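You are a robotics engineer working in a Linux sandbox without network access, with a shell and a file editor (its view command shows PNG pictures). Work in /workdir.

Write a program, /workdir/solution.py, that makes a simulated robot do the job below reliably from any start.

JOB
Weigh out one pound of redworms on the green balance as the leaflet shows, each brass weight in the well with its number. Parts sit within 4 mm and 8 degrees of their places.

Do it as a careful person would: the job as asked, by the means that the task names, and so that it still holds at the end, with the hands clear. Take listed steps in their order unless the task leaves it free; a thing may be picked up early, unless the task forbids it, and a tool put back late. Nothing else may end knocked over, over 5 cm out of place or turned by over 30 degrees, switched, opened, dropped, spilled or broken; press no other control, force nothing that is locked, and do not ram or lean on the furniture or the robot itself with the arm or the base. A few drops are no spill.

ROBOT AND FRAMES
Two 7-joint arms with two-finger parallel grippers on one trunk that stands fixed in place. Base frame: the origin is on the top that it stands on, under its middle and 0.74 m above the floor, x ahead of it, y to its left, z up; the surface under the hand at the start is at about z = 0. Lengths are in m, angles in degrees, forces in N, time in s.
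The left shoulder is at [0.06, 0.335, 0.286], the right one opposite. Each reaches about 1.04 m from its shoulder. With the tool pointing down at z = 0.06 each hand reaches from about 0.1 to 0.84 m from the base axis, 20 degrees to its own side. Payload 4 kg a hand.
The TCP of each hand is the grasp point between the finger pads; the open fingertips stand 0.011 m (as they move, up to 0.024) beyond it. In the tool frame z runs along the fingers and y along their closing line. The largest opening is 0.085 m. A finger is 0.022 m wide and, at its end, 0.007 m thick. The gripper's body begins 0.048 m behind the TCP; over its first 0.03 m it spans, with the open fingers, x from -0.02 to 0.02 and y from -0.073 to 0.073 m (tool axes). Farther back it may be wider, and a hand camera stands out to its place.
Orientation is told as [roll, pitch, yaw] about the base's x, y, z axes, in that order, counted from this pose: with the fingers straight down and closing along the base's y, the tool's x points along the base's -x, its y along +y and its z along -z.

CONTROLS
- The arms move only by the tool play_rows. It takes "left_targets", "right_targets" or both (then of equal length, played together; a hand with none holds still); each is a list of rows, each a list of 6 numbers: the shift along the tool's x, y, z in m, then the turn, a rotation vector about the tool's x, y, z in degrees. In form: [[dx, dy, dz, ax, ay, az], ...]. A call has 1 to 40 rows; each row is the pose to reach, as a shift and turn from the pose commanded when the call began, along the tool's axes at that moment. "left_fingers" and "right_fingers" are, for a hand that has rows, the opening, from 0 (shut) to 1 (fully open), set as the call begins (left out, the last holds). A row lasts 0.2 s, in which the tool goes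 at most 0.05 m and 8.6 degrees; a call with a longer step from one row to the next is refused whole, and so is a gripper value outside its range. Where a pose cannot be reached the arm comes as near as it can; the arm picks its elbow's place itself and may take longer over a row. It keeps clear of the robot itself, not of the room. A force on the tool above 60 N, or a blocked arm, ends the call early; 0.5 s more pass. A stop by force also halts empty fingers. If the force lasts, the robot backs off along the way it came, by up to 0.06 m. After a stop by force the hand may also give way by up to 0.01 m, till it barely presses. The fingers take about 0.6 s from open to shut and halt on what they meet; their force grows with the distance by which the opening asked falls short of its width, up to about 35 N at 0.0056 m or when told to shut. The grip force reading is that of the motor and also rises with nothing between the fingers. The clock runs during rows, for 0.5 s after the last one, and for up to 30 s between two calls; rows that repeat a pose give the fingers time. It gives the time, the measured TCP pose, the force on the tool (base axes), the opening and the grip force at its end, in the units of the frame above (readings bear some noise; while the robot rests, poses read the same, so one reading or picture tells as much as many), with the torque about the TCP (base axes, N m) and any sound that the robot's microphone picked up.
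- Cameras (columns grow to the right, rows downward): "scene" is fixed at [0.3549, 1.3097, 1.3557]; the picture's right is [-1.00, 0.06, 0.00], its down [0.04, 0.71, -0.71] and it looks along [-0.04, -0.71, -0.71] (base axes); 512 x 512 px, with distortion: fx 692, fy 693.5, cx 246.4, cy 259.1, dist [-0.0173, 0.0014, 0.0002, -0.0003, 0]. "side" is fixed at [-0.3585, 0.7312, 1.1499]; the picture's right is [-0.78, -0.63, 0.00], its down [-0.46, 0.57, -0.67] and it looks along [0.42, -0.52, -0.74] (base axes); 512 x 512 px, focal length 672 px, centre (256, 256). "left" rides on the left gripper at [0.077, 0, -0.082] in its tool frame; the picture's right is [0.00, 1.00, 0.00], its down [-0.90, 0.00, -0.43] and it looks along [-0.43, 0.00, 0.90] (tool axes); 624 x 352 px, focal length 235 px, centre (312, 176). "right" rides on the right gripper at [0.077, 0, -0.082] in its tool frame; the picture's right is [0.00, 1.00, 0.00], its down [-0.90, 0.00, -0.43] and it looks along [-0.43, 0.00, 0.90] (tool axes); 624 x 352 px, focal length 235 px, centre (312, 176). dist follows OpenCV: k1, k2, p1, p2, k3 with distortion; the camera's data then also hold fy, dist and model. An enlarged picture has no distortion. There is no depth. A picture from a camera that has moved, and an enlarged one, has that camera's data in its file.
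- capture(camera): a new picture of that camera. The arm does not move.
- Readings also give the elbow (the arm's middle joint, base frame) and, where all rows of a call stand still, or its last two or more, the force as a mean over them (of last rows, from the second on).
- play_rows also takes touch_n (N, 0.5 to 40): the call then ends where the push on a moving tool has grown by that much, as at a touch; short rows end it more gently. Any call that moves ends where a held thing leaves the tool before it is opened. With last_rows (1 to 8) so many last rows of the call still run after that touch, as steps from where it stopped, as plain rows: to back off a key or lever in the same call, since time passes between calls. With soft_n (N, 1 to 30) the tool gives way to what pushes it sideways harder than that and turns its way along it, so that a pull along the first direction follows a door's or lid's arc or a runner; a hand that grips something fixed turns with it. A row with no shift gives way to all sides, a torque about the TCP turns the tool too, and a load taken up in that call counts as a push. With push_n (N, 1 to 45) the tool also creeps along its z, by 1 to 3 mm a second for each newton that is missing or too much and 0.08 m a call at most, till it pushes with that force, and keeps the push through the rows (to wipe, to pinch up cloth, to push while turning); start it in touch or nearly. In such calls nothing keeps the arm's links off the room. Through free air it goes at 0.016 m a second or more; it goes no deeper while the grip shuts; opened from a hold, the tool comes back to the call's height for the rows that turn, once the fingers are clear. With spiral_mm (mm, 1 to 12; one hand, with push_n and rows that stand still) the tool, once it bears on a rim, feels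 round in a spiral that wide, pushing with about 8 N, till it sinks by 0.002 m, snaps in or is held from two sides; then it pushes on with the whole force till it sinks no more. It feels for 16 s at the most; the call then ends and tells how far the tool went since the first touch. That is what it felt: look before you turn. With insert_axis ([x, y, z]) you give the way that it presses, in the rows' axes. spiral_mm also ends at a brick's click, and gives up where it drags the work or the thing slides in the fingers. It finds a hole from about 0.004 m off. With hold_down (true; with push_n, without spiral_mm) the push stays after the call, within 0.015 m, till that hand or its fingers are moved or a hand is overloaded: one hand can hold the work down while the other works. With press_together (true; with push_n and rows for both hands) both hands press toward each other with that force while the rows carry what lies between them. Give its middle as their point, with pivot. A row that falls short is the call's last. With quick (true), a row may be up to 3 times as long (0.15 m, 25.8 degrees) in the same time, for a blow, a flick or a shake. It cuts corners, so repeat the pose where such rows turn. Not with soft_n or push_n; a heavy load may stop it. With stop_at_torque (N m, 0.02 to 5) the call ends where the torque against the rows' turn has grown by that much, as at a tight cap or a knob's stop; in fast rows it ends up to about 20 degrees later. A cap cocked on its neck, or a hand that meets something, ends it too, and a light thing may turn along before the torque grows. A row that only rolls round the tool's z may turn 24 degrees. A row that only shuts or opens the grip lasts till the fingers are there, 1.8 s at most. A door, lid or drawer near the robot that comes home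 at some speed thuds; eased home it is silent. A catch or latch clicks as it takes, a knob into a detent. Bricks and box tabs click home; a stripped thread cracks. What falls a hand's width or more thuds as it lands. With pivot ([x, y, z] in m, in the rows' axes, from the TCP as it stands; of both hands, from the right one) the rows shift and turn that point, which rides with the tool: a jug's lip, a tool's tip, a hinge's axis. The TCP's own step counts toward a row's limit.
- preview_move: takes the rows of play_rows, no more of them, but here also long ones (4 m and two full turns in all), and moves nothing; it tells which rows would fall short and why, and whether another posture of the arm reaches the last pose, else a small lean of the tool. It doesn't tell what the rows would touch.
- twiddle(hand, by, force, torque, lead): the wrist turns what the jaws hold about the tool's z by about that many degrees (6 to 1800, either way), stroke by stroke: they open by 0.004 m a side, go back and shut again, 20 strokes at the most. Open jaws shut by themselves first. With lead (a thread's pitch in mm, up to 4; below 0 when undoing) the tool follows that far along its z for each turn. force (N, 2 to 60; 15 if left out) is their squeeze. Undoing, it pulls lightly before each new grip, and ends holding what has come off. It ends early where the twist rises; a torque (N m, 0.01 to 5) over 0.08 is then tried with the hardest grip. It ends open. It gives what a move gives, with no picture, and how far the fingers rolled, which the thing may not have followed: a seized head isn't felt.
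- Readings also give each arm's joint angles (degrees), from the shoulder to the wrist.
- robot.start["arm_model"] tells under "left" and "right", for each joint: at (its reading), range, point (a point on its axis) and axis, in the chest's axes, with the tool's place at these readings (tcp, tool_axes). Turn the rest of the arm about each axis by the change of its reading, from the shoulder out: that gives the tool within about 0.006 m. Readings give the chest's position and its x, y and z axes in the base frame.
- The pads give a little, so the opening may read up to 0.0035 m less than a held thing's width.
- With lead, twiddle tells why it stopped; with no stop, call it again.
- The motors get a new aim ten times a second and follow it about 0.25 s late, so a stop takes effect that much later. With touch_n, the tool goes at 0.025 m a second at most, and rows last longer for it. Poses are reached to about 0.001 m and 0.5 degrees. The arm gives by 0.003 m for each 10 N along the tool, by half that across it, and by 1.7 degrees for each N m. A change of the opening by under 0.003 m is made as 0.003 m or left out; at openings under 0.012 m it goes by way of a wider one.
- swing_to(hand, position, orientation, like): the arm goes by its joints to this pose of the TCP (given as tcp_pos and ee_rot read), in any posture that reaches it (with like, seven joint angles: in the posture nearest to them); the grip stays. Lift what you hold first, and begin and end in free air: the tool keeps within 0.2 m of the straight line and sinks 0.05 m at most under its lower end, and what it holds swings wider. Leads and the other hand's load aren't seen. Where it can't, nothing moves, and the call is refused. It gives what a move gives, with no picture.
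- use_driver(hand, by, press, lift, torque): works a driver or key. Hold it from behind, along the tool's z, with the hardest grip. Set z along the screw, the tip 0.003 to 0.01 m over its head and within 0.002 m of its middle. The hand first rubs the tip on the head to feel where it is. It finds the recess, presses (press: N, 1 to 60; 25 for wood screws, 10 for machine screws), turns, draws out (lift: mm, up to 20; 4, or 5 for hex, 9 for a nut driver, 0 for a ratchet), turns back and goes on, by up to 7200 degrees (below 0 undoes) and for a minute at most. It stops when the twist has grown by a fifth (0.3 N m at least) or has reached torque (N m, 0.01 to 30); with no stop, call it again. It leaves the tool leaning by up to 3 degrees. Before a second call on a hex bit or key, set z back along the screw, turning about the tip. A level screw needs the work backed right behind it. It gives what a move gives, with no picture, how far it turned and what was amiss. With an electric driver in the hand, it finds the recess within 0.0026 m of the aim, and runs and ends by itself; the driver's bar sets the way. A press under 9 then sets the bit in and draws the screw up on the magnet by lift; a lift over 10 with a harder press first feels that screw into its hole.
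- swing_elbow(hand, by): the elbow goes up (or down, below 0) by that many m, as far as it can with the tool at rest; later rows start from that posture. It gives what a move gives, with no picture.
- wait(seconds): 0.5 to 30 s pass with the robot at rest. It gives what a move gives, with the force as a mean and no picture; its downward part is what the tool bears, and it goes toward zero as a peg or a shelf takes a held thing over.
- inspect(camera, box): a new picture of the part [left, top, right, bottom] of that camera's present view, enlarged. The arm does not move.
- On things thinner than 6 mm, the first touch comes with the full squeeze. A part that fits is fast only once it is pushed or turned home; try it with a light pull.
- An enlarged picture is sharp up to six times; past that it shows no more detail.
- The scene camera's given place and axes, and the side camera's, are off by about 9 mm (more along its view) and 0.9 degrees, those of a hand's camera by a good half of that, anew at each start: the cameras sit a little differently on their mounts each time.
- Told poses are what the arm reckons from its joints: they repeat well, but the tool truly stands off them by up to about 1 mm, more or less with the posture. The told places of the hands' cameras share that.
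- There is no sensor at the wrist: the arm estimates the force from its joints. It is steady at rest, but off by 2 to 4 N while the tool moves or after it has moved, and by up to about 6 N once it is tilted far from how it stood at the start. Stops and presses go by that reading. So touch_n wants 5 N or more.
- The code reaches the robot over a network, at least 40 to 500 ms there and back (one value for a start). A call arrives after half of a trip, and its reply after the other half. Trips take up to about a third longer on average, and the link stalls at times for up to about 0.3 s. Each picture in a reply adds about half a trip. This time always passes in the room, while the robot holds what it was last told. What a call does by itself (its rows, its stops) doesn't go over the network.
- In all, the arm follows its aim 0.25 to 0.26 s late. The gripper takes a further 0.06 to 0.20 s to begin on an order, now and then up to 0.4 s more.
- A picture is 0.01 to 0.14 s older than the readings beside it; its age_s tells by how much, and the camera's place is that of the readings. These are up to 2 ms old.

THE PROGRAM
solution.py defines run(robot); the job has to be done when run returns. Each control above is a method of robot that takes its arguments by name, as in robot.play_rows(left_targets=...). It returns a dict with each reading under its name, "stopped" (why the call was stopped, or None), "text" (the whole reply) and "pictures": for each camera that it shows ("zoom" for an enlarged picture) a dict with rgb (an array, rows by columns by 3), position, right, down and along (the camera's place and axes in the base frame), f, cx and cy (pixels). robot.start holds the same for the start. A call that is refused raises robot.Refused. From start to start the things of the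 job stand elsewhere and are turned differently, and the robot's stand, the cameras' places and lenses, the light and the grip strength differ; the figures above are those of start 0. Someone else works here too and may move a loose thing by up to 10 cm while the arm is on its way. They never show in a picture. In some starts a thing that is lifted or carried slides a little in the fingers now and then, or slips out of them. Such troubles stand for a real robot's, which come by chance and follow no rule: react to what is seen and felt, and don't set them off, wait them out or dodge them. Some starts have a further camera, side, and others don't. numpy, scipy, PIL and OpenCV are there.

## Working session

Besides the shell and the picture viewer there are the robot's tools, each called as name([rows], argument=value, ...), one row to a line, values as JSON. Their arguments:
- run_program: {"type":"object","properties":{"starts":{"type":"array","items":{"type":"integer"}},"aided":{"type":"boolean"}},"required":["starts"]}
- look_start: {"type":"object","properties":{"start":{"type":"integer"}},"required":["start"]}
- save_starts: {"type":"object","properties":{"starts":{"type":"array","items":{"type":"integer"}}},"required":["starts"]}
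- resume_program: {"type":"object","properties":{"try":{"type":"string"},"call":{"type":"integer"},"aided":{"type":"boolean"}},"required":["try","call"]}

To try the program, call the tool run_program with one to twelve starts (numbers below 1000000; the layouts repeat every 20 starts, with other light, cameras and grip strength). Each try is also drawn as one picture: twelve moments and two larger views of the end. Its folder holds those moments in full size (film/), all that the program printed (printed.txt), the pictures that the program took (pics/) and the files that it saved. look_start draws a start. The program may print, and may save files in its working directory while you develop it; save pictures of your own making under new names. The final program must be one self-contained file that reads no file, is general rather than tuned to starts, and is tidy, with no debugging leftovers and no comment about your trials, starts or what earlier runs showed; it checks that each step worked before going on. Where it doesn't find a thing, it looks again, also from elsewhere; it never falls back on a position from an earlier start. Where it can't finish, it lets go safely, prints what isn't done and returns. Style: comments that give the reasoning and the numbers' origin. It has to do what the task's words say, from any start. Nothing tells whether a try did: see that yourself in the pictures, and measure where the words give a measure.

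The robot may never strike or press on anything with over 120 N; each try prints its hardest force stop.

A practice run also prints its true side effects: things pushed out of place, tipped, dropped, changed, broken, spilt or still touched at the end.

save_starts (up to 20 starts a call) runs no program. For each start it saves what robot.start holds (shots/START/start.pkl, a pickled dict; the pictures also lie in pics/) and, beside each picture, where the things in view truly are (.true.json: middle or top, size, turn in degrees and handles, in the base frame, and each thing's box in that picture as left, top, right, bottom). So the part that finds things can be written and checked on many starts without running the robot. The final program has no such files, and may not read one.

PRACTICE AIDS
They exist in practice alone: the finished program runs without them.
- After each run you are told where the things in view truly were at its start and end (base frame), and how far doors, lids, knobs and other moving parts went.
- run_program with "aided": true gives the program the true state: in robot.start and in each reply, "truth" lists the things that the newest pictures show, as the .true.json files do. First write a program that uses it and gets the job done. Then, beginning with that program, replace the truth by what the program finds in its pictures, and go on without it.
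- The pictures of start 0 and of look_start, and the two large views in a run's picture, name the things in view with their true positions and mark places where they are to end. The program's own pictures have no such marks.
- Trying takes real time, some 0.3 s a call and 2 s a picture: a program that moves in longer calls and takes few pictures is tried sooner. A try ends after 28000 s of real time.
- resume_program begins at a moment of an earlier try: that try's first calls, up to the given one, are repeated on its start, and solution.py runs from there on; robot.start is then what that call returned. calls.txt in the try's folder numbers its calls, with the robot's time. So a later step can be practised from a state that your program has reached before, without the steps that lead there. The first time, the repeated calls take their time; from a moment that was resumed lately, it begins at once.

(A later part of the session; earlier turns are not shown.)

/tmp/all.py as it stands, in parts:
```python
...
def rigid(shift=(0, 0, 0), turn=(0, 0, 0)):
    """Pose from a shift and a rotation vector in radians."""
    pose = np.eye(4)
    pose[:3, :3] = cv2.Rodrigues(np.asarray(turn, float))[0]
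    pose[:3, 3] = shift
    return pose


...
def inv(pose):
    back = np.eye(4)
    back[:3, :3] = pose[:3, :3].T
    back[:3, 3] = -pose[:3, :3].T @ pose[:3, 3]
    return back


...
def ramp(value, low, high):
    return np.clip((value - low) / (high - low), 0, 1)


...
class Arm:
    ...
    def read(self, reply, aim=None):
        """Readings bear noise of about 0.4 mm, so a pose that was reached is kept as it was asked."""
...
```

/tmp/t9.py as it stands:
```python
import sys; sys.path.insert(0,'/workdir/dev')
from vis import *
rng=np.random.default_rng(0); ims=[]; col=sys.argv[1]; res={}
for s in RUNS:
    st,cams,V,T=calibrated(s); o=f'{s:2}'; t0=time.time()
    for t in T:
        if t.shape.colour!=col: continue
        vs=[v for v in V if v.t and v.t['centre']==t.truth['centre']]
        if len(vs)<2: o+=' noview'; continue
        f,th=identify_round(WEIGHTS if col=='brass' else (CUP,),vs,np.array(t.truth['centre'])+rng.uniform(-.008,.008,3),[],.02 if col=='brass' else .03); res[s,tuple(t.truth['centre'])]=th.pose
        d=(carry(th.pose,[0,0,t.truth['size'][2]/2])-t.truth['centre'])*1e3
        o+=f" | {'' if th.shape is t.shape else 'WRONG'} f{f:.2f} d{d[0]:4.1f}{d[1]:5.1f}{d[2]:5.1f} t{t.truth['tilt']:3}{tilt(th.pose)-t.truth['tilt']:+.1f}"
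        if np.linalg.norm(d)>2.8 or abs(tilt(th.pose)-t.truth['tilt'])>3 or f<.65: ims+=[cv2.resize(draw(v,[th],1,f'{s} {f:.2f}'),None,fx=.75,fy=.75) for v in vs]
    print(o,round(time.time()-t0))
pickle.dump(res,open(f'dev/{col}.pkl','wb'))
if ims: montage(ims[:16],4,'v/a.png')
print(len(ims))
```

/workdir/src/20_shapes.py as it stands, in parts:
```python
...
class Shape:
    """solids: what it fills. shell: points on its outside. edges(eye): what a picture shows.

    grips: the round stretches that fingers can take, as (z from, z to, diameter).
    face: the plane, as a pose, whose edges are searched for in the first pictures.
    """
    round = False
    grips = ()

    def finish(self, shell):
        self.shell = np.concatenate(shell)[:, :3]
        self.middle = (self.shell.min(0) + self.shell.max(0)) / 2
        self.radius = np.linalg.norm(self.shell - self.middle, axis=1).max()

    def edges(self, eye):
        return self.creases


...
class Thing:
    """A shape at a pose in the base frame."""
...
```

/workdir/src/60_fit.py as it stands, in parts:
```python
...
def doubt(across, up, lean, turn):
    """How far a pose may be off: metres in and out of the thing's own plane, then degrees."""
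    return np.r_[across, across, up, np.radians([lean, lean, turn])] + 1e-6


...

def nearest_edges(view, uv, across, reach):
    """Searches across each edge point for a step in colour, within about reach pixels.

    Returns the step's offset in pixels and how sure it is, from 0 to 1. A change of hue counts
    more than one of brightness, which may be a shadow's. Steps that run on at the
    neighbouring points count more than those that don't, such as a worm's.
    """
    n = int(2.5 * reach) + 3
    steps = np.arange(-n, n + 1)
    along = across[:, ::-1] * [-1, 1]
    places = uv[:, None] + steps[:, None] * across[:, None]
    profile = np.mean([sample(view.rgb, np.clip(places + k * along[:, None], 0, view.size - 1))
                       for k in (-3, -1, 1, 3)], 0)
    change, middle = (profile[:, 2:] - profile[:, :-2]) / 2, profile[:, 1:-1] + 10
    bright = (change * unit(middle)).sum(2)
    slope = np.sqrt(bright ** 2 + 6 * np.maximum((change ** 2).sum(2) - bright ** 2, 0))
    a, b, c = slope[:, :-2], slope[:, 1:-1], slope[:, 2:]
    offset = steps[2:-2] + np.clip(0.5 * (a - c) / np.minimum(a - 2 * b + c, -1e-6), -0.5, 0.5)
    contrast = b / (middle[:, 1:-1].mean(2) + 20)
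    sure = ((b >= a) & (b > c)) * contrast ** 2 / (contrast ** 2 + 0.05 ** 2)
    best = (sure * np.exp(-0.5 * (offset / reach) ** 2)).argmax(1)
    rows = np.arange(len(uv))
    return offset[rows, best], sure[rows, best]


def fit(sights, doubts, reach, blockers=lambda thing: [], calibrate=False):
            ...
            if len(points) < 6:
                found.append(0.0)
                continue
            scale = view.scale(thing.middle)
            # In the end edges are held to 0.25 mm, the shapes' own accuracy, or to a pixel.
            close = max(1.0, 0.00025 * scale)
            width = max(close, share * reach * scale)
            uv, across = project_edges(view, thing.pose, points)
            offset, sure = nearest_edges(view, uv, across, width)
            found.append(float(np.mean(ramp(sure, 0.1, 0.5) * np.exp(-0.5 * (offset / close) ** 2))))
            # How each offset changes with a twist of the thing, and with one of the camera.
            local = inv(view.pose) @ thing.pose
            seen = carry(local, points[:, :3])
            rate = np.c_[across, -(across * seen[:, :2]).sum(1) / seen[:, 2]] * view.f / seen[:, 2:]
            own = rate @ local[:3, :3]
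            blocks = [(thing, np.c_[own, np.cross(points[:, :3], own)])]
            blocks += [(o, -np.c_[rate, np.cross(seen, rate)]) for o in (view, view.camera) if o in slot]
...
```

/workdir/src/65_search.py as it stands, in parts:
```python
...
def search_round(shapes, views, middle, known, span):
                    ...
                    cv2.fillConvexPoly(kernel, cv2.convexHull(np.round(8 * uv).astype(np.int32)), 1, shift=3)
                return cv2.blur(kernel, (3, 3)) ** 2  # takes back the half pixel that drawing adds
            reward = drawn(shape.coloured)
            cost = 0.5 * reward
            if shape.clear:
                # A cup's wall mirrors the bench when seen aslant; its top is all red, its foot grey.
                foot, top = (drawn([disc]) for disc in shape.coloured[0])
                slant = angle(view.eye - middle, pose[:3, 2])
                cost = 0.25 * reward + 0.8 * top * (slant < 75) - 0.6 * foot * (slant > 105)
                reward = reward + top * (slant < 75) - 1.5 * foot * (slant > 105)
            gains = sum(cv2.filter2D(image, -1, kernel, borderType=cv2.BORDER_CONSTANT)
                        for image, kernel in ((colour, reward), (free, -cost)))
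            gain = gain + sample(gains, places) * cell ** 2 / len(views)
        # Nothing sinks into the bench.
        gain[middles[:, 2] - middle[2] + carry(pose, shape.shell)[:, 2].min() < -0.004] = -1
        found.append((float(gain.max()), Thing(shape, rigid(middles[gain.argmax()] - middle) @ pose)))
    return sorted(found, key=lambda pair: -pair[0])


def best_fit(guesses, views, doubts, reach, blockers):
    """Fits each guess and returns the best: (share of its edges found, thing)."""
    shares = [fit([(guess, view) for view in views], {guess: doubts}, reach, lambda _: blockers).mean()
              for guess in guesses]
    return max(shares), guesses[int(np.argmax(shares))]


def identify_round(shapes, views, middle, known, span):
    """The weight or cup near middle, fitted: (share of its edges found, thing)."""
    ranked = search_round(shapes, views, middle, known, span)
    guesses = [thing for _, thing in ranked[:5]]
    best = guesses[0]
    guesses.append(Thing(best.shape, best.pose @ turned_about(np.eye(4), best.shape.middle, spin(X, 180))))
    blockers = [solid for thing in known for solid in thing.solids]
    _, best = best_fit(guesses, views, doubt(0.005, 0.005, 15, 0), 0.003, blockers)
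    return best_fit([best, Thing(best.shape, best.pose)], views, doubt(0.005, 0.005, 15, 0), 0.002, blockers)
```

View /workdir/v/a.png

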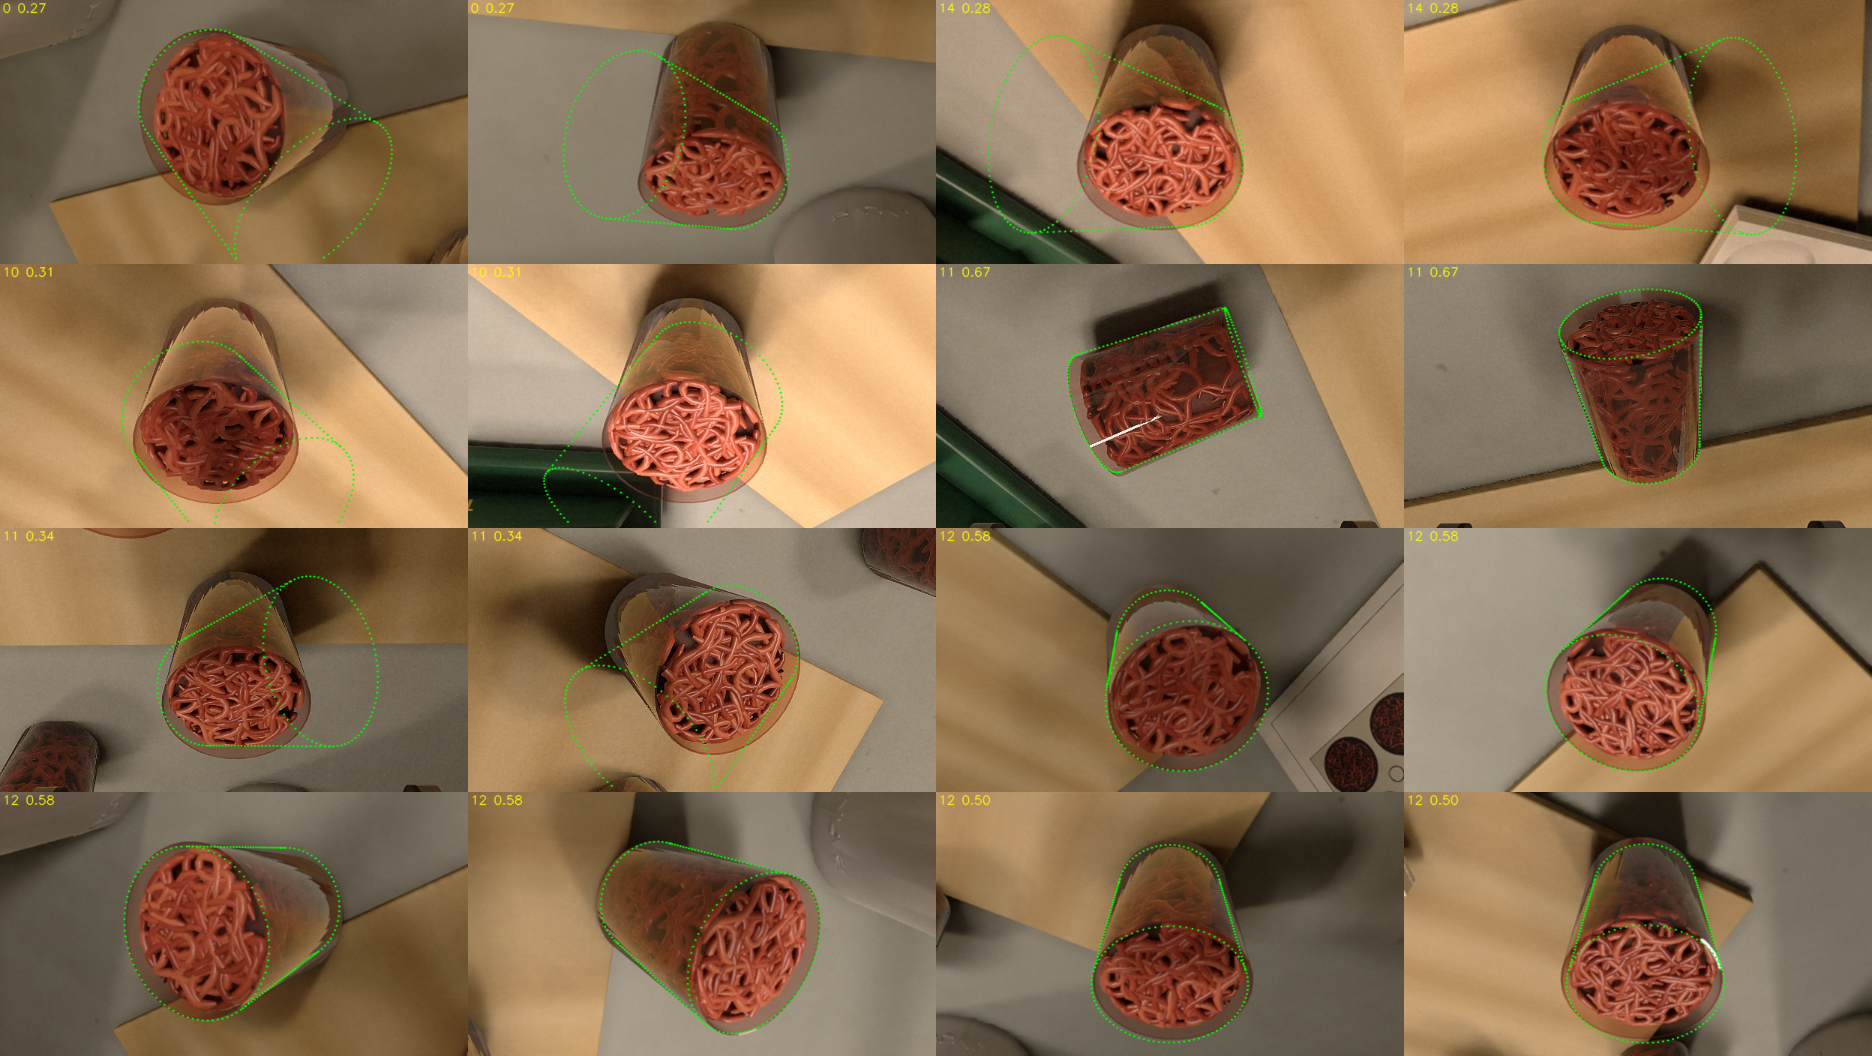

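```bash
cd /workdir && python3 - <<'E'
p='/workdir/src/65_search.py'; s=open(p).read()
s=s.replace('''                cost = 0.25 * reward + 0.8 * top * (slant < 75) - 0.6 * foot * (slant > 105)
                reward = reward + top * (slant < 75) - 1.5 * foot * (slant > 105)
''','''                top, foot = top * (slant < 75), foot * (slant > 105)
                reward, cost = reward + top - 1.5 * foot, 0.25 * (reward - foot) + 0.8 * top
''')
a=s.index("    _, best = best_fit(")
s=s[:a]+'''    return polished(best_fit(guesses, views, doubt(0.005, 0.005, 15, 0), 0.003, blockers)[1], views,
                    doubt(0.003, 0.003, 6, 0), blockers)


def polished(thing, views, doubts, blockers, rounds=2):
    """Refits from poses round about, since edges that run side by side can hold a fit a little off."""
    rng = np.random.default_rng(0)
    for _ in range(rounds):
        nudges = [np.zeros(6), *rng.normal(0, 0.5 * np.minimum(doubts, doubt(0.004, 0.004, 6, 2)), (5, 6))]
        middle = rigid(thing.shape.middle)
        guesses = [Thing(thing.shape, thing.pose @ middle @ rigid(n[:3], n[3:]) @ inv(middle)) for n in nudges]
        share, thing = best_fit(guesses, views, doubts, 0.0015, blockers)
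    return share, thing

'''
open(p,'w').write(s)
p='/workdir/src/60_fit.py'; s=open(p).read()
s=s.replace("def nearest_edges(view, uv, across, reach):","def nearest_edges(view, uv, across, reach, clear):")
s=s.replace('''    neighbouring points count more than those that don't, such as a worm's.
''','''    neighbouring points count more than those that don't. With clear, the edge is that of a
    clear wall, which is fainter than those of the worms behind it, so these are left out.
''')
s=s.replace('''    best = (sure * np.exp''','''    if clear:
        redness = np.log(middle[..., 0] / middle[..., 1]) - view.camera.cast[0]
        sure = sure * ramp(-np.maximum(redness[:, :-2], redness[:, 2:]), -0.55, -0.35) * np.maximum(1, 2 - 15 * contrast)
    best = (sure * np.exp''')
s=s.replace("nearest_edges(view, uv, across, width)","nearest_edges(view, uv, across, width, thing.shape.clear)")
open(p,'w').write(s)
p='/workdir/src/20_shapes.py'; s=open(p).read()
s=s.replace("    round = False\n","    round = clear = False\n")
open(p,'w').write(s)
E
python3 /tmp/t9.py red
```

```text
 0 |  f0.70 d-1.5  0.5  0.4 t  0+0.1 |  f0.73 d-0.0  0.2  0.5 t 14-0.4 |  f0.73 d-1.7 -0.6  0.3 t  0+0.5 |  f0.68 d-1.3  0.8  0.0 t  0+0.4 12
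14 |  f0.74 d 1.2  0.1  0.2 t  0+0.1 |  f0.80 d 1.0  0.5  0.3 t  0+0.2 |  f0.75 d 1.1  0.6  0.5 t  0+0.1 |  f0.73 d 1.1 -0.2  0.5 t  0+0.1 12
10 |  f0.77 d 0.9  0.7  0.8 t  0+0.1 |  f0.64 d-0.1 -0.1 -2.2 t 18-3.7 |  f0.49 d-4.2 -0.8 -1.7 t 87+10.6 |  f0.74 d 1.3  0.4  0.5 t  0+0.1 12
11 |  f0.75 d 0.3 -2.0 -1.9 t 87-1.0 |  f0.67 d 0.3 -0.5 -0.7 t  0+0.7 |  f0.75 d 1.0 -1.5 -0.1 t  0+0.2 |  f0.77 d 0.7  0.4  0.1 t  0+0.2 12
12 |  f0.80 d 0.5 -0.6  1.2 t 16+0.2 |  f0.75 d 0.9  0.2  0.8 t 14+0.1 |  f0.74 d 0.4 -0.5  0.8 t  0+0.2 |  f0.78 d 1.1  0.1  0.6 t  0+0.1 11
16 |  f0.74 d 0.1  0.3  0.4 t  0+0.2 |  f0.80 d 0.0  1.4  1.1 t  0+0.0 |  f0.79 d-0.2 -1.1 -2.3 t 87-0.4 |  f0.71 d-0.2  0.4  0.6 t  0+0.2 11
17 |  f0.70 d 0.2 -0.9 -0.2 t  0+0.4 |  f0.70 d 0.1  0.5  0.6 t  0+0.2 |  f0.72 d 0.2  0.1  0.5 t  0+0.3 |  f0.74 d 0.6  0.8  0.8 t  0+0.1 11
18 |  f0.71 d-0.9 -0.1  0.1 t  0+0.3 |  f0.73 d 1.4  0.9  1.1 t 16+0.3 |  f0.75 d 0.2  0.6  0.6 t  0+0.1 |  f0.75 d 0.2  0.1  0.4 t  0+0.1 11
 3 |  f0.74 d 0.0 -0.2  0.1 t  0+0.1 |  f0.75 d 0.5  0.2 -0.3 t 13-0.1 |  f0.74 d-0.1 -0.5  0.0 t  0+0.1 |  f0.75 d-0.4 -0.1  0.1 t  0+0.2 11
 4 |  f0.78 d-0.6  0.7  0.6 t  0+0.1 |  f0.38 d-1.6 -1.3 -0.7 t 87-17.7 |  f0.70 d-2.3  1.0 -0.5 t  0+0.7 |  f0.70 d-1.0  1.2  0.2 t 12+0.2 11
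 6 |  f0.75 d-0.4  0.7  0.8 t  0+0.2 |  f0.72 d 0.3  0.6  0.9 t  0+0.2 |  f0.74 d-0.1 -0.1  0.2 t  0+0.2 |  f0.65 d-1.1  1.6 -0.5 t 87-0.7 11
 9 |  f0.75 d 1.5 -0.4  0.1 t  0+0.1 |  f0.71 d 2.0 -0.7  0.7 t 16+0.1 |  f0.73 d 1.7  0.5  0.3 t  0+0.1 |  f0.69 d 1.2 -0.3  0.1 t  0+0.0 11
8
```

```bash
cd /workdir && ls -la . src dev && cat build.sh && wc -l src/*.py
```

```text
.:
total 84
drwxr-xr-x  9 agent agent  4096 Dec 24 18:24 .
drwxr-xr-x 22 root  root   4096 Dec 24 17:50 ..
-rwxr-xr-x  1 agent agent   126 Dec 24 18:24 build.sh
drwxr-xr-x  2 agent agent  4096 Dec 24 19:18 dev
drwxr-xr-x  2 agent agent  4096 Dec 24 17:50 pics
drwxr-xr-x 17 agent agent  4096 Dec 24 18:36 runs
drwxr-xr-x 22 agent agent  4096 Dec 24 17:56 shots
-rw-r--r--  1 agent agent 39553 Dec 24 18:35 solution.py
drwxr-xr-x  2 agent agent  4096 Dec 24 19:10 src
drwxr-xr-x  3 agent agent  4096 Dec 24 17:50 start0
drwxr-xr-x  2 agent agent  4096 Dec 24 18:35 v

dev:
total 180
drwxr-xr-x 2 agent agent  4096 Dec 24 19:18 .
drwxr-xr-x 9 agent agent  4096 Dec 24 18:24 ..
-rw-r--r-- 1 agent agent  9386 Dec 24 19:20 brass.pkl
-rw-r--r-- 1 agent agent 86147 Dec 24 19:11 cal.pkl
-rw-r--r-- 1 agent agent   706 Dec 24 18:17 cal13.pkl
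-rw-r--r-- 1 agent agent  3365 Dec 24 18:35 collect.py
-rw-r--r-- 1 agent agent  1079 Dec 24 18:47 data.py
-rw-r--r-- 1 agent agent  1363 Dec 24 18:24 fake.py
-rw-r--r-- 1 agent agent  6304 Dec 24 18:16 fit0.py
-rw-r--r-- 1 agent agent  2601 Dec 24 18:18 fit1.py
-rw-r--r-- 1 agent agent  1614 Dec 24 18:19 fit2.py
-rw-r--r-- 1 agent agent  2740 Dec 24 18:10 k0.py
-rw-r--r-- 1 agent agent   330 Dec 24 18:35 m2.py
-rw-r--r-- 1 agent agent   756 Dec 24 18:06 mont.py
-rw-r--r-- 1 agent agent  1002 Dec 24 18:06 ortho.py
-rw-r--r-- 1 agent agent  9386 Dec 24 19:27 red.pkl
-rw-r--r-- 1 agent agent  1313 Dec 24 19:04 tomo.py
-rw-r--r-- 1 agent agent  1897 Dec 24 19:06 tomo2.py
-rw-r--r-- 1 agent agent  2470 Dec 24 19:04 vis.py

src:
total 88
drwxr-xr-x 2 agent agent 4096 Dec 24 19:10 .
drwxr-xr-x 9 agent agent 4096 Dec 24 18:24 ..
-rw-r--r-- 1 agent agent  139 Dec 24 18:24 00_head.py
-rw-r--r-- 1 agent agent 3163 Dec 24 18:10 10_geometry.py
-rw-r--r-- 1 agent agent 9080 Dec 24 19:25 20_shapes.py
-rw-r--r-- 1 agent agent 6241 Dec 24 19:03 30_camera.py
-rw-r--r-- 1 agent agent 5616 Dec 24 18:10 40_kinematics.py
-rw-r--r-- 1 agent agent 6479 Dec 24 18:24 45_room.py
-rw-r--r-- 1 agent agent 9489 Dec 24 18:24 50_arm.py
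-rw-r--r-- 1 agent agent 2450 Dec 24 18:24 55_look.py
-rw-r--r-- 1 agent agent 6301 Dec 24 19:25 60_fit.py
-rw-r--r-- 1 agent agent 8483 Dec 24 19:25 65_search.py
#!/bin/bash
# build.sh [extra dev files]: concatenates src into solution.py
cd /workdir; cat src/[0-9]*.py "$@" > solution.py
    7 src/00_head.py
  104 src/10_geometry.py
  191 src/20_shapes.py
  129 src/30_camera.py
  112 src/40_kinematics.py
  121 src/45_room.py
  175 src/50_arm.py
   42 src/55_look.py
  111 src/60_fit.py
  148 src/65_search.py
 1140 total
```

```bash
cd /workdir && cat src/00_head.py src/10_geometry.py src/20_shapes.py src/30_camera.py
```

```text
from functools import lru_cache
from itertools import product

import cv2
import numpy as np
from scipy.spatial.transform import Rotation

# ----------------------------------------------------------------------------
# Rigid motions and convex solids
# ----------------------------------------------------------------------------
X, Y, Z = np.eye(3)


def rigid(shift=(0, 0, 0), turn=(0, 0, 0)):
    """Pose from a shift and a rotation vector in radians."""
    pose = np.eye(4)
    pose[:3, :3] = cv2.Rodrigues(np.asarray(turn, float))[0]
    pose[:3, 3] = shift
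    return pose


def spin(axis, degrees):
    return rigid(turn=np.asarray(axis) * np.radians(degrees))


def inv(pose):
    back = np.eye(4)
    back[:3, :3] = pose[:3, :3].T
    back[:3, 3] = -pose[:3, :3].T @ pose[:3, 3]
    return back


def carry(pose, points):
    """Points given in a pose's frame, told in the frame that holds the pose."""
    return np.asarray(points) @ pose[:3, :3].T + pose[:3, 3]


def twist(pose):
    """The reverse of rigid(), as one vector of six."""
    return np.r_[pose[:3, 3], Rotation.from_matrix(pose[:3, :3]).as_rotvec()]


def unit(v):
    return v / np.maximum(np.linalg.norm(v, axis=-1, keepdims=True), 1e-12)


def angle(a, b):
    return np.degrees(np.arccos(np.clip(unit(a) @ unit(b), -1, 1)))


def tilt(pose):
    return angle(pose[:3, 2], Z)


def heading(pose):
    return np.degrees(np.arctan2(pose[1, 0], pose[0, 0]))


def aligned(a, b):
    """The least turn that takes direction a to direction b."""
    axis = np.cross(a, b)
    if np.linalg.norm(axis) < 1e-9:
        axis = np.cross(a, X if abs(a[0]) < 0.9 else Y)
    return spin(unit(axis), angle(a, b))


def turned_about(pose, point, turn):
    return rigid(point) @ turn @ rigid(-np.asarray(point)) @ pose


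def blend(a, b, share):
    step = twist(inv(a) @ b) * share
    return a @ rigid(step[:3], step[3:])


# A convex solid is an array of planes (nx, ny, nz, d), inside where all n.p < d.
def box(x, y, z):
    return np.array([[-1, 0, 0, -x[0]], [1, 0, 0, x[1]], [0, -1, 0, -y[0]],
                     [0, 1, 0, y[1]], [0, 0, -1, -z[0]], [0, 0, 1, z[1]]], float)


def cone(z0, r0, z1, r1, x=0.0, y=0.0, sides=20):
    a = np.arange(sides) * 2 * np.pi / sides
    n = unit(np.c_[np.cos(a), np.sin(a), np.full(sides, (r0 - r1) / (z1 - z0))])
    on = np.c_[x + r0 * np.cos(a), y + r0 * np.sin(a), np.full(sides, z0)]
    return np.r_[np.c_[n, (n * on).sum(1)], [[0, 0, -1, -z0], [0, 0, 1, z1]]]


def placed(solid, pose):
    n = solid[:, :3] @ pose[:3, :3].T
    return np.c_[n, solid[:, 3] + n @ pose[:3, 3]]


def distance(solid, points):
    """How far points lie outside a solid. It errs low at corners, the safe side."""
    return (points @ solid[:, :3].T - solid[:, 3]).max(-1)


def hidden(solids, eye, points, slack=0.0005):
    """Which points the solids, shrunk by slack, hide from the eye."""
    out = np.zeros(len(points), bool)
    for solid in solids:
        room = solid[:, 3] - slack - solid[:, :3] @ eye
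        rate = (points - eye) @ solid[:, :3].T
        t = room / np.where(np.abs(rate) < 1e-12, 1e-12, rate)
        enter = np.where(rate < -1e-12, t, 0).max(1)
        leave = np.where(rate < -1e-12, 1, t).min(1)
        out |= np.maximum(enter, 0) < np.minimum(leave, 1)
    return out


# ----------------------------------------------------------------------------
# The things of the job. Each frame has its origin in the middle of the foot,
# z up. Sizes are the parts' own, measured in enlarged pictures.
# ----------------------------------------------------------------------------
def line(a, b, step):
    """Points along an edge, each with its direction: rows of six."""
    a, b = np.array(a, float), np.array(b, float)
    n = max(1, round(np.linalg.norm(b - a) / step))
    return np.c_[a + (np.arange(n)[:, None] + 0.5) / n * (b - a), np.tile(unit(b - a), (n, 1))]


def loop(corners, step):
    return np.concatenate([line(a, b, step) for a, b in zip(corners, np.roll(corners, 1, 0))])


def oblong(hx, hy, z, step, x=0.0):
    return loop([(x - hx, -hy, z), (x + hx, -hy, z), (x + hx, hy, z), (x - hx, hy, z)], step)


def ring(r, z, step, x=0.0, y=0.0):
    a = np.linspace(0, 2 * np.pi, max(8, round(2 * np.pi * r / step)), endpoint=False)
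    return np.c_[x + r * np.cos(a), y + r * np.sin(a), z + 0 * a, -np.sin(a), np.cos(a), 0 * a]


def flanks(eye, z0, r0, z1, r1, step):
    """The two lines along which the eye grazes a cone."""
    r = r0 + (r1 - r0) * (eye[2] - z0) / (z1 - z0)
    half = np.arccos(np.clip(r / max(np.hypot(*eye[:2]), 1e-9), -1, 1))
    return np.concatenate([
        line((r0 * np.cos(a), r0 * np.sin(a), z0), (r1 * np.cos(a), r1 * np.sin(a), z1), step)
        for a in np.arctan2(eye[1], eye[0]) + np.array([-half, half])])


class Shape:
    """solids: what it fills. shell: points on its outside. edges(eye): what a picture shows.

    grips: the round stretches that fingers can take, as (z from, z to, diameter).
    face: the plane, as a pose, whose edges are searched for in the first pictures.
    """
    round = clear = False
    grips = ()

    def finish(self, shell):
        self.shell = np.concatenate(shell)[:, :3]
        self.middle = (self.shell.min(0) + self.shell.max(0)) / 2
        self.radius = np.linalg.norm(self.shell - self.middle, axis=1).max()

    def edges(self, eye):
        return self.creases


class Round(Shape):
    """A solid of revolution: a stack of cones (z0, r0, z1, r1)."""
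    round = True

    def __init__(self, name, colour, stack, rings, grips, step, filling=None):
        self.name, self.colour, self.stack, self.grips, self.step = name, colour, stack, grips, step
        self.clear = filling is not None  # the colour is that of a filling behind a clear wall
        self.solids = [cone(*part, sides=24) for part in stack]
        self.creases = np.concatenate([ring(r, z, step) for z, r in rings])
        self.coloured = [np.array([ring(r0, z0, r0 / 3), ring(r1, z1, r1 / 3)])[..., :3]
                         for z0, r0, z1, r1 in ([filling] if self.clear else stack)]
        self.finish([ring(r0 + (r1 - r0) * t, z0 + (z1 - z0) * t, r0 / 2)
                     for z0, r0, z1, r1 in stack for t in np.linspace(0, 1, 2 + int((z1 - z0) / 0.012))])

    def edges(self, eye):
        return np.concatenate([self.creases] + [flanks(eye, *part, self.step) for part in self.stack])


def weight(ounces, r, h):
    """A body of radius r and height h under the neck and knob that all weights share."""
    neck, knob, bevel, top = 0.0047, 0.00793, 0.001, h + 0.018
    stack = [(0, r - bevel, bevel, r), (bevel, r, h, r), (h, r, h + 0.003, neck), (h + 0.003, neck, h + 0.009, neck),
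             (h + 0.009, knob, top - bevel, knob), (top - bevel, knob, top, knob - bevel)]
    rings = [(0, r - bevel), (bevel, r), (h, r), (h + 0.009, knob), (top - bevel, knob), (top, knob - bevel)]
    return Round(f"{ounces} oz weight", "brass", stack, rings,
                 [(bevel, h, 2 * r), (h + 0.009, top - bevel, 2 * knob)], 0.001)


EIGHT, FOUR, TWO = weight(8, 0.01746, 0.0248), weight(4, 0.01389, 0.0177), weight(2, 0.01087, 0.0114)
WEIGHTS = (EIGHT, FOUR, TWO)
CUP = Round("cup of redworms", "red", [(0, 0.0236, 0.0672, 0.0278)], [(0, 0.0236), (0.0672, 0.0278)],
            [(0.015, 0.064, 0.055)], 0.002, filling=(0.002, 0.022, 0.061, 0.025))


class Tray(Shape):
    """A square slab with four wells, a post to lift it by and a foot that fits its pan."""
    HALF, UNDER, FLOOR, TOP, PITCH = 0.064, 0.012, 0.016, 0.024, 0.032
    POST = (TOP, 0.007, 0.062, 0.007)
    grips = [(TOP, 0.062, 0.014)]

    def __init__(self, name, colour, foot, wells):
        self.name, self.colour, self.tint, self.face = name, colour, colour, rigid(self.TOP * Z)
        self.wells = [(i * self.PITCH, j * self.PITCH, r) for i, j, r in wells]
        side = (-self.HALF, self.HALF)
        self.solids = [box(side, side, (self.UNDER, self.TOP)), cone(*self.POST),
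                       box((-foot[0], foot[0]), (-foot[1], foot[1]), (0, self.UNDER))]
        self.creases = np.concatenate(
            [oblong(self.HALF, self.HALF, self.TOP, 0.003), oblong(self.HALF, self.HALF, self.UNDER, 0.006),
             ring(0.0065, 0.0617, 0.003)] + [ring(r, self.TOP, 0.003, x, y) for x, y, r in self.wells])
        self.finish([oblong(self.HALF, self.HALF, z, 0.012) for z in (self.UNDER, self.TOP)]
                    + [oblong(*foot, 0, 0.015), ring(0.007, 0.062, 0.01)])

    def edges(self, eye):
        return np.concatenate([self.creases, flanks(eye, *self.POST, 0.004)])


# Seen from the dial's face, as in the leaflet: 8 oz back left, 4 oz back right, 2 oz in front.
PLATE = Tray("black weight plate", "black", (0.054, 0.042),
             [(-1, 1, 0.01875), (1, 1, 0.01525), (-1, -1, 0.0123), (1, -1, 0.0123)])
HOLDER = Tray("white cup holder", "white", (0.048, 0.048),
              [(-1, 1, 0.0257), (1, 1, 0.0257), (-1, -1, 0.0257), (1, -1, 0.0257)])


class Balance(Shape):
    """x runs from the left pan to the right one; the dial faces -y. lean is the right pan's rise."""
    name, colour, tint = "green balance", "green", "white"
    ARM, FLOOR, RIM, UNDER, WALL = 0.085, 0.077, 0.0853, 0.073, 0.0031
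    TRAVEL = 0.003  # the beam stops at 2 degrees
    PANS = {-1: (0.0532, 0.0412), 1: (0.0472, 0.0472)}  # inner half sizes

    def __init__(self, lean=0.0):
        self.lean, self.face = lean, rigid(self.RIM * Z)
        self.solids = [box((-0.135, 0.135), (-0.052, 0.052), (0, 0.013)),
                       box((-0.11, 0.11), (-0.028, 0.028), (0.013, 0.035)),
                       box((-0.02, 0.02), (-0.028, 0.028), (0.035, 0.058)),
                       box((-0.005, 0.005), (0.005, 0.015), (0.058, 0.107)),
                       box((-0.017, 0.017), (0.0098, 0.0142), (0.107, 0.138))]
        creases = [oblong(0.1348, 0.0518, 0.0125, 0.008), oblong(0.1342, 0.0512, 0, 0.012),
                   oblong(0.017, 0.0022, 0.138, 0.004) + [0, 0.012, 0, 0, 0, 0]]
        for side, (ix, iy) in self.PANS.items():
            x, up, ox, oy = side * self.ARM, side * lean, ix + self.WALL, iy + self.WALL
            tall = (self.UNDER + up, self.RIM + up)
            self.solids += [box((x - ox, x + ox), (-oy, oy), (tall[0], self.FLOOR + up))]
            self.solids += [box((x - ox, x + ox), y, tall) for y in ((-oy, -iy), (iy, oy))]
            self.solids += [box(s, (-oy, oy), tall) for s in ((x - ox, x - ix), (x + ix, x + ox))]
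            creases += [oblong(ix, iy, self.RIM + up, 0.005, x), oblong(ix, iy, self.FLOOR + up, 0.005, x),
                        oblong(ox, oy, self.RIM + up, 0.005, x), oblong(ox, oy, self.UNDER + up, 0.005, x)]
        self.creases = np.concatenate(creases)
        self.finish([self.creases[::5]])


class Board(Shape):
    name, colour, tint = "board", "wood", "wood"
    HALF, THICK = (0.17, 0.1425), 0.009

    def __init__(self):
        hx, hy = self.HALF
        self.face = rigid(self.THICK * Z)
        self.solids = [box((-hx, hx), (-hy, hy), (0, self.THICK))]
        self.creases = oblong(hx, hy, self.THICK, 0.008)
        self.finish([self.creases[::4]])


class Leaflet(Shape):
    """A card that leans back on its stand. Its frame lies as the base's; it faces -x."""
    name, colour, tint = "leaflet", "white", "white"
    FOOT, HEAD, HALF = np.array([-0.0965, 0, 0]), np.array([0.055, 0, 0.265]), 0.21

    def __init__(self):
        front = unit(np.cross(self.HEAD - self.FOOT, Y))
        self.face = rigid((self.FOOT + self.HEAD) / 2) @ aligned(Z, front)
        self.solids = [np.r_[box((-0.0965, 0.0965), (-self.HALF, self.HALF), (0, 0.265)),
                             [np.r_[front, front @ self.FOOT]]]]
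        wide = self.HALF * Y
        self.creases = loop([self.FOOT - wide, self.FOOT + wide, self.HEAD + wide, self.HEAD - wide], 0.008)
        self.finish([self.creases[::4], oblong(0.0965, self.HALF, 0, 0.05)])


BOARD, LEAFLET = Board(), Leaflet()


class Thing:
    """A shape at a pose in the base frame."""

    def __init__(self, shape, pose):
        self.shape, self.pose = shape, pose

    @property
    def middle(self):
        return carry(self.pose, self.shape.middle)

    @property
    def shell(self):
        return carry(self.pose, self.shape.shell)

    @property
    def solids(self):
        return [placed(solid, self.pose) for solid in self.shape.solids]


# ----------------------------------------------------------------------------
# Pictures
# ----------------------------------------------------------------------------
def camera_pose(picture):
    pose = rigid(picture["position"])
    pose[:3, :3] = Rotation.from_matrix(np.c_[picture["right"], picture["down"], picture["along"]]).as_matrix()
    return pose


def ramp(value, low, high):
    return np.clip((value - low) / (high - low), 0, 1)


def sample(image, uv):
    """The image's values at pixel places; zero outside it."""
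    flat = np.asarray(uv, np.float32).reshape(-1, 2)
    padded = np.resize(flat, (len(flat) // 1000 + 1, 1000, 2))  # remap wants a map of modest sides
    values = cv2.remap(image, padded, None, cv2.INTER_LINEAR).reshape(-1, *image.shape[2:])
    return values[:len(flat)].reshape(*np.shape(uv)[:-1], *image.shape[2:])


def chroma(rgb):
    """log(red / green), log(green / blue) and the green level. The 4 keeps grain in the dark down."""
    r, g, b = cv2.split(cv2.GaussianBlur(rgb, (0, 0), 0.7) + 4)
    return np.log(r / g), np.log(g / b), g


class Camera:
    """A hand's camera: where it is said to sit on the tool, how far that is off, and its colour cast."""
    # The mounts are off by "a good half" of 9 mm and 0.9 degrees, more along the view.
    DOUBT = np.r_[0.004, 0.004, 0.009, np.radians([0.4, 0.4, 0.4])]

    def __init__(self, start, hand):
        picture = start["pictures"][hand]
        self.told = inv(tool_pose(start, hand)) @ camera_pose(picture)
        self.f, self.centre = picture["f"], np.array([picture["cx"], picture["cy"]])
        self.size = np.array(picture["rgb"].shape[1::-1])
        self.error = np.eye(4)
        self.cast = (0.0, 0.0)

    @property
    def mount(self):
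        return self.told @ self.error

    def balance_white(self, views):
        """The bench is grey and fills more of the pictures than anything else does."""
        u, v, g = (np.concatenate([c[::3, ::3].ravel() for c in channel])
                   for channel in zip(*(chroma(view.rgb) for view in views)))
        pale = (g > 70) & (g < 215) & (u + v < 0.45)
        count, us, vs = np.histogram2d(u[pale], v[pale], 70, [[-0.3, 0.4], [-0.3, 0.4]])
        i, j = np.unravel_index(cv2.GaussianBlur(count, (0, 0), 1.5).argmax(), count.shape)
        self.cast = (float(us[i]) + 0.005, float(vs[j]) + 0.005)


class View:
    """A picture with the pose from which it was taken."""
    # The tool stands off its told pose by up to 1 mm, differently in each posture.
    DOUBT = np.r_[0.0004, 0.0004, 0.0004, np.radians([0.07, 0.07, 0.07])]

    def __init__(self, camera, picture, width):
        self.camera, self.rgb = camera, picture["rgb"].astype(np.float32)
        self.f, self.centre = picture["f"], np.array([picture["cx"], picture["cy"]]) - 0.5
        self.size = np.array(self.rgb.shape[1::-1])
        self.told, self.error = camera_pose(picture), np.eye(4)
        self.tool = self.told @ inv(camera.told)
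        self.fingers = [placed(solid, self.tool) for solid in finger_solids(width)]
        self.colour, self.outline = lru_cache(self.colour), lru_cache(self.outline)

    @property
    def pose(self):
        return self.told @ self.camera.error @ self.error

    @property
    def eye(self):
        return self.pose[:3, 3]

    def project(self, points):
        """Pixel places. What lies behind the camera lands far outside the picture."""
        seen = carry(inv(self.pose), points)
        return np.clip(seen[..., :2] / np.maximum(seen[..., 2:], 1e-4) * self.f + self.centre, -2e4, 2e4)

    def inside(self, uv, margin=0):
        return ((uv >= margin) & (uv <= self.size - 1 - margin)).all(-1)

    def scale(self, point):
        """Pixels to the metre at that point."""
        return self.f / max(carry(inv(self.pose), point)[2], 0.02)

    def colour(self, name):
        """How much each pixel looks like that stuff, from 0 to 1.

        Against the grey bench, in (u, v) of chroma(): the boards lie at (0.14, 0.23), brass
        from (0, 0.4) to (0.5, 2), worms from (0.4, 0) to (1.2, 0.5), the balance at (-0.4, 0.25).
        """
        u, v, g = chroma(self.rgb)
        u, v = u - self.camera.cast[0], v - self.camera.cast[1]
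        if name == "brass":
            return ramp(v - u, 0.25, 0.45) * ramp(u + (g / 400) ** 2, 0.04, 0.12)
        if name == "red":
            return ramp(u - v, 0.12, 0.3) * ramp(u, 0.15, 0.3) * ramp(g * np.exp(u), 20, 35)
        if name == "green":
            return ramp(-u, 0.15, 0.3) * ramp(-u - v, -0.2, -0.05)
        wood = ramp(u + v, 0.15, 0.25) * ramp(-np.abs(v - u - 0.12), -0.3, -0.2) * ramp(g, 40, 70)
        if name == "wood":
            return wood
        # Black and white are told by their level against the pale surfaces round about.
        pale = ramp(g, 50, 80) * ramp(-np.abs(v - u), -0.3, -0.2)
        small = cv2.resize(np.dstack([g * pale, pale]), None, fx=0.125, fy=0.125, interpolation=cv2.INTER_AREA)
        small = cv2.GaussianBlur(small, (0, 0), 8)
        level = g / cv2.resize(small[..., 0] / (small[..., 1] + 1e-6) + 1, tuple(self.size))
        grey = ramp(-np.hypot(u, v), -0.3, -0.18)
        return grey * ramp(-level, -0.7, -0.5) if name == "black" else grey * (1 - wood) * ramp(level, 0.95, 1.15)

    def outline(self, thing, pose):
        """The pixels that a thing covers (None: the fingers), with 2 mm to spare. pose keys the cache."""
        step = 4
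        j, i = np.meshgrid(*(np.arange(step / 2 - 0.5, n, step) for n in self.size))
        rays = unit(np.dstack([(np.dstack([j, i]) - self.centre) / self.f, np.ones(i.shape)])) @ self.pose[:3, :3].T
        mask = np.ones(i.shape, bool)
        if thing:
            mask = np.linalg.norm(np.cross(rays, thing.middle - self.eye), axis=2) < thing.shape.radius + 0.01
        mask[mask] = hidden(thing.solids if thing else self.fingers, self.eye, self.eye + 2 * rays[mask], -0.002)
        return mask

    def free(self, known):
        """1 where the picture shows neither the fingers nor a known thing, else 0."""
        masks = [self.outline(None, None)] + [self.outline(t, t.pose.tobytes()) for t in known]
        return cv2.resize(1 - np.any(masks, 0).astype(np.float32), tuple(self.size))
```

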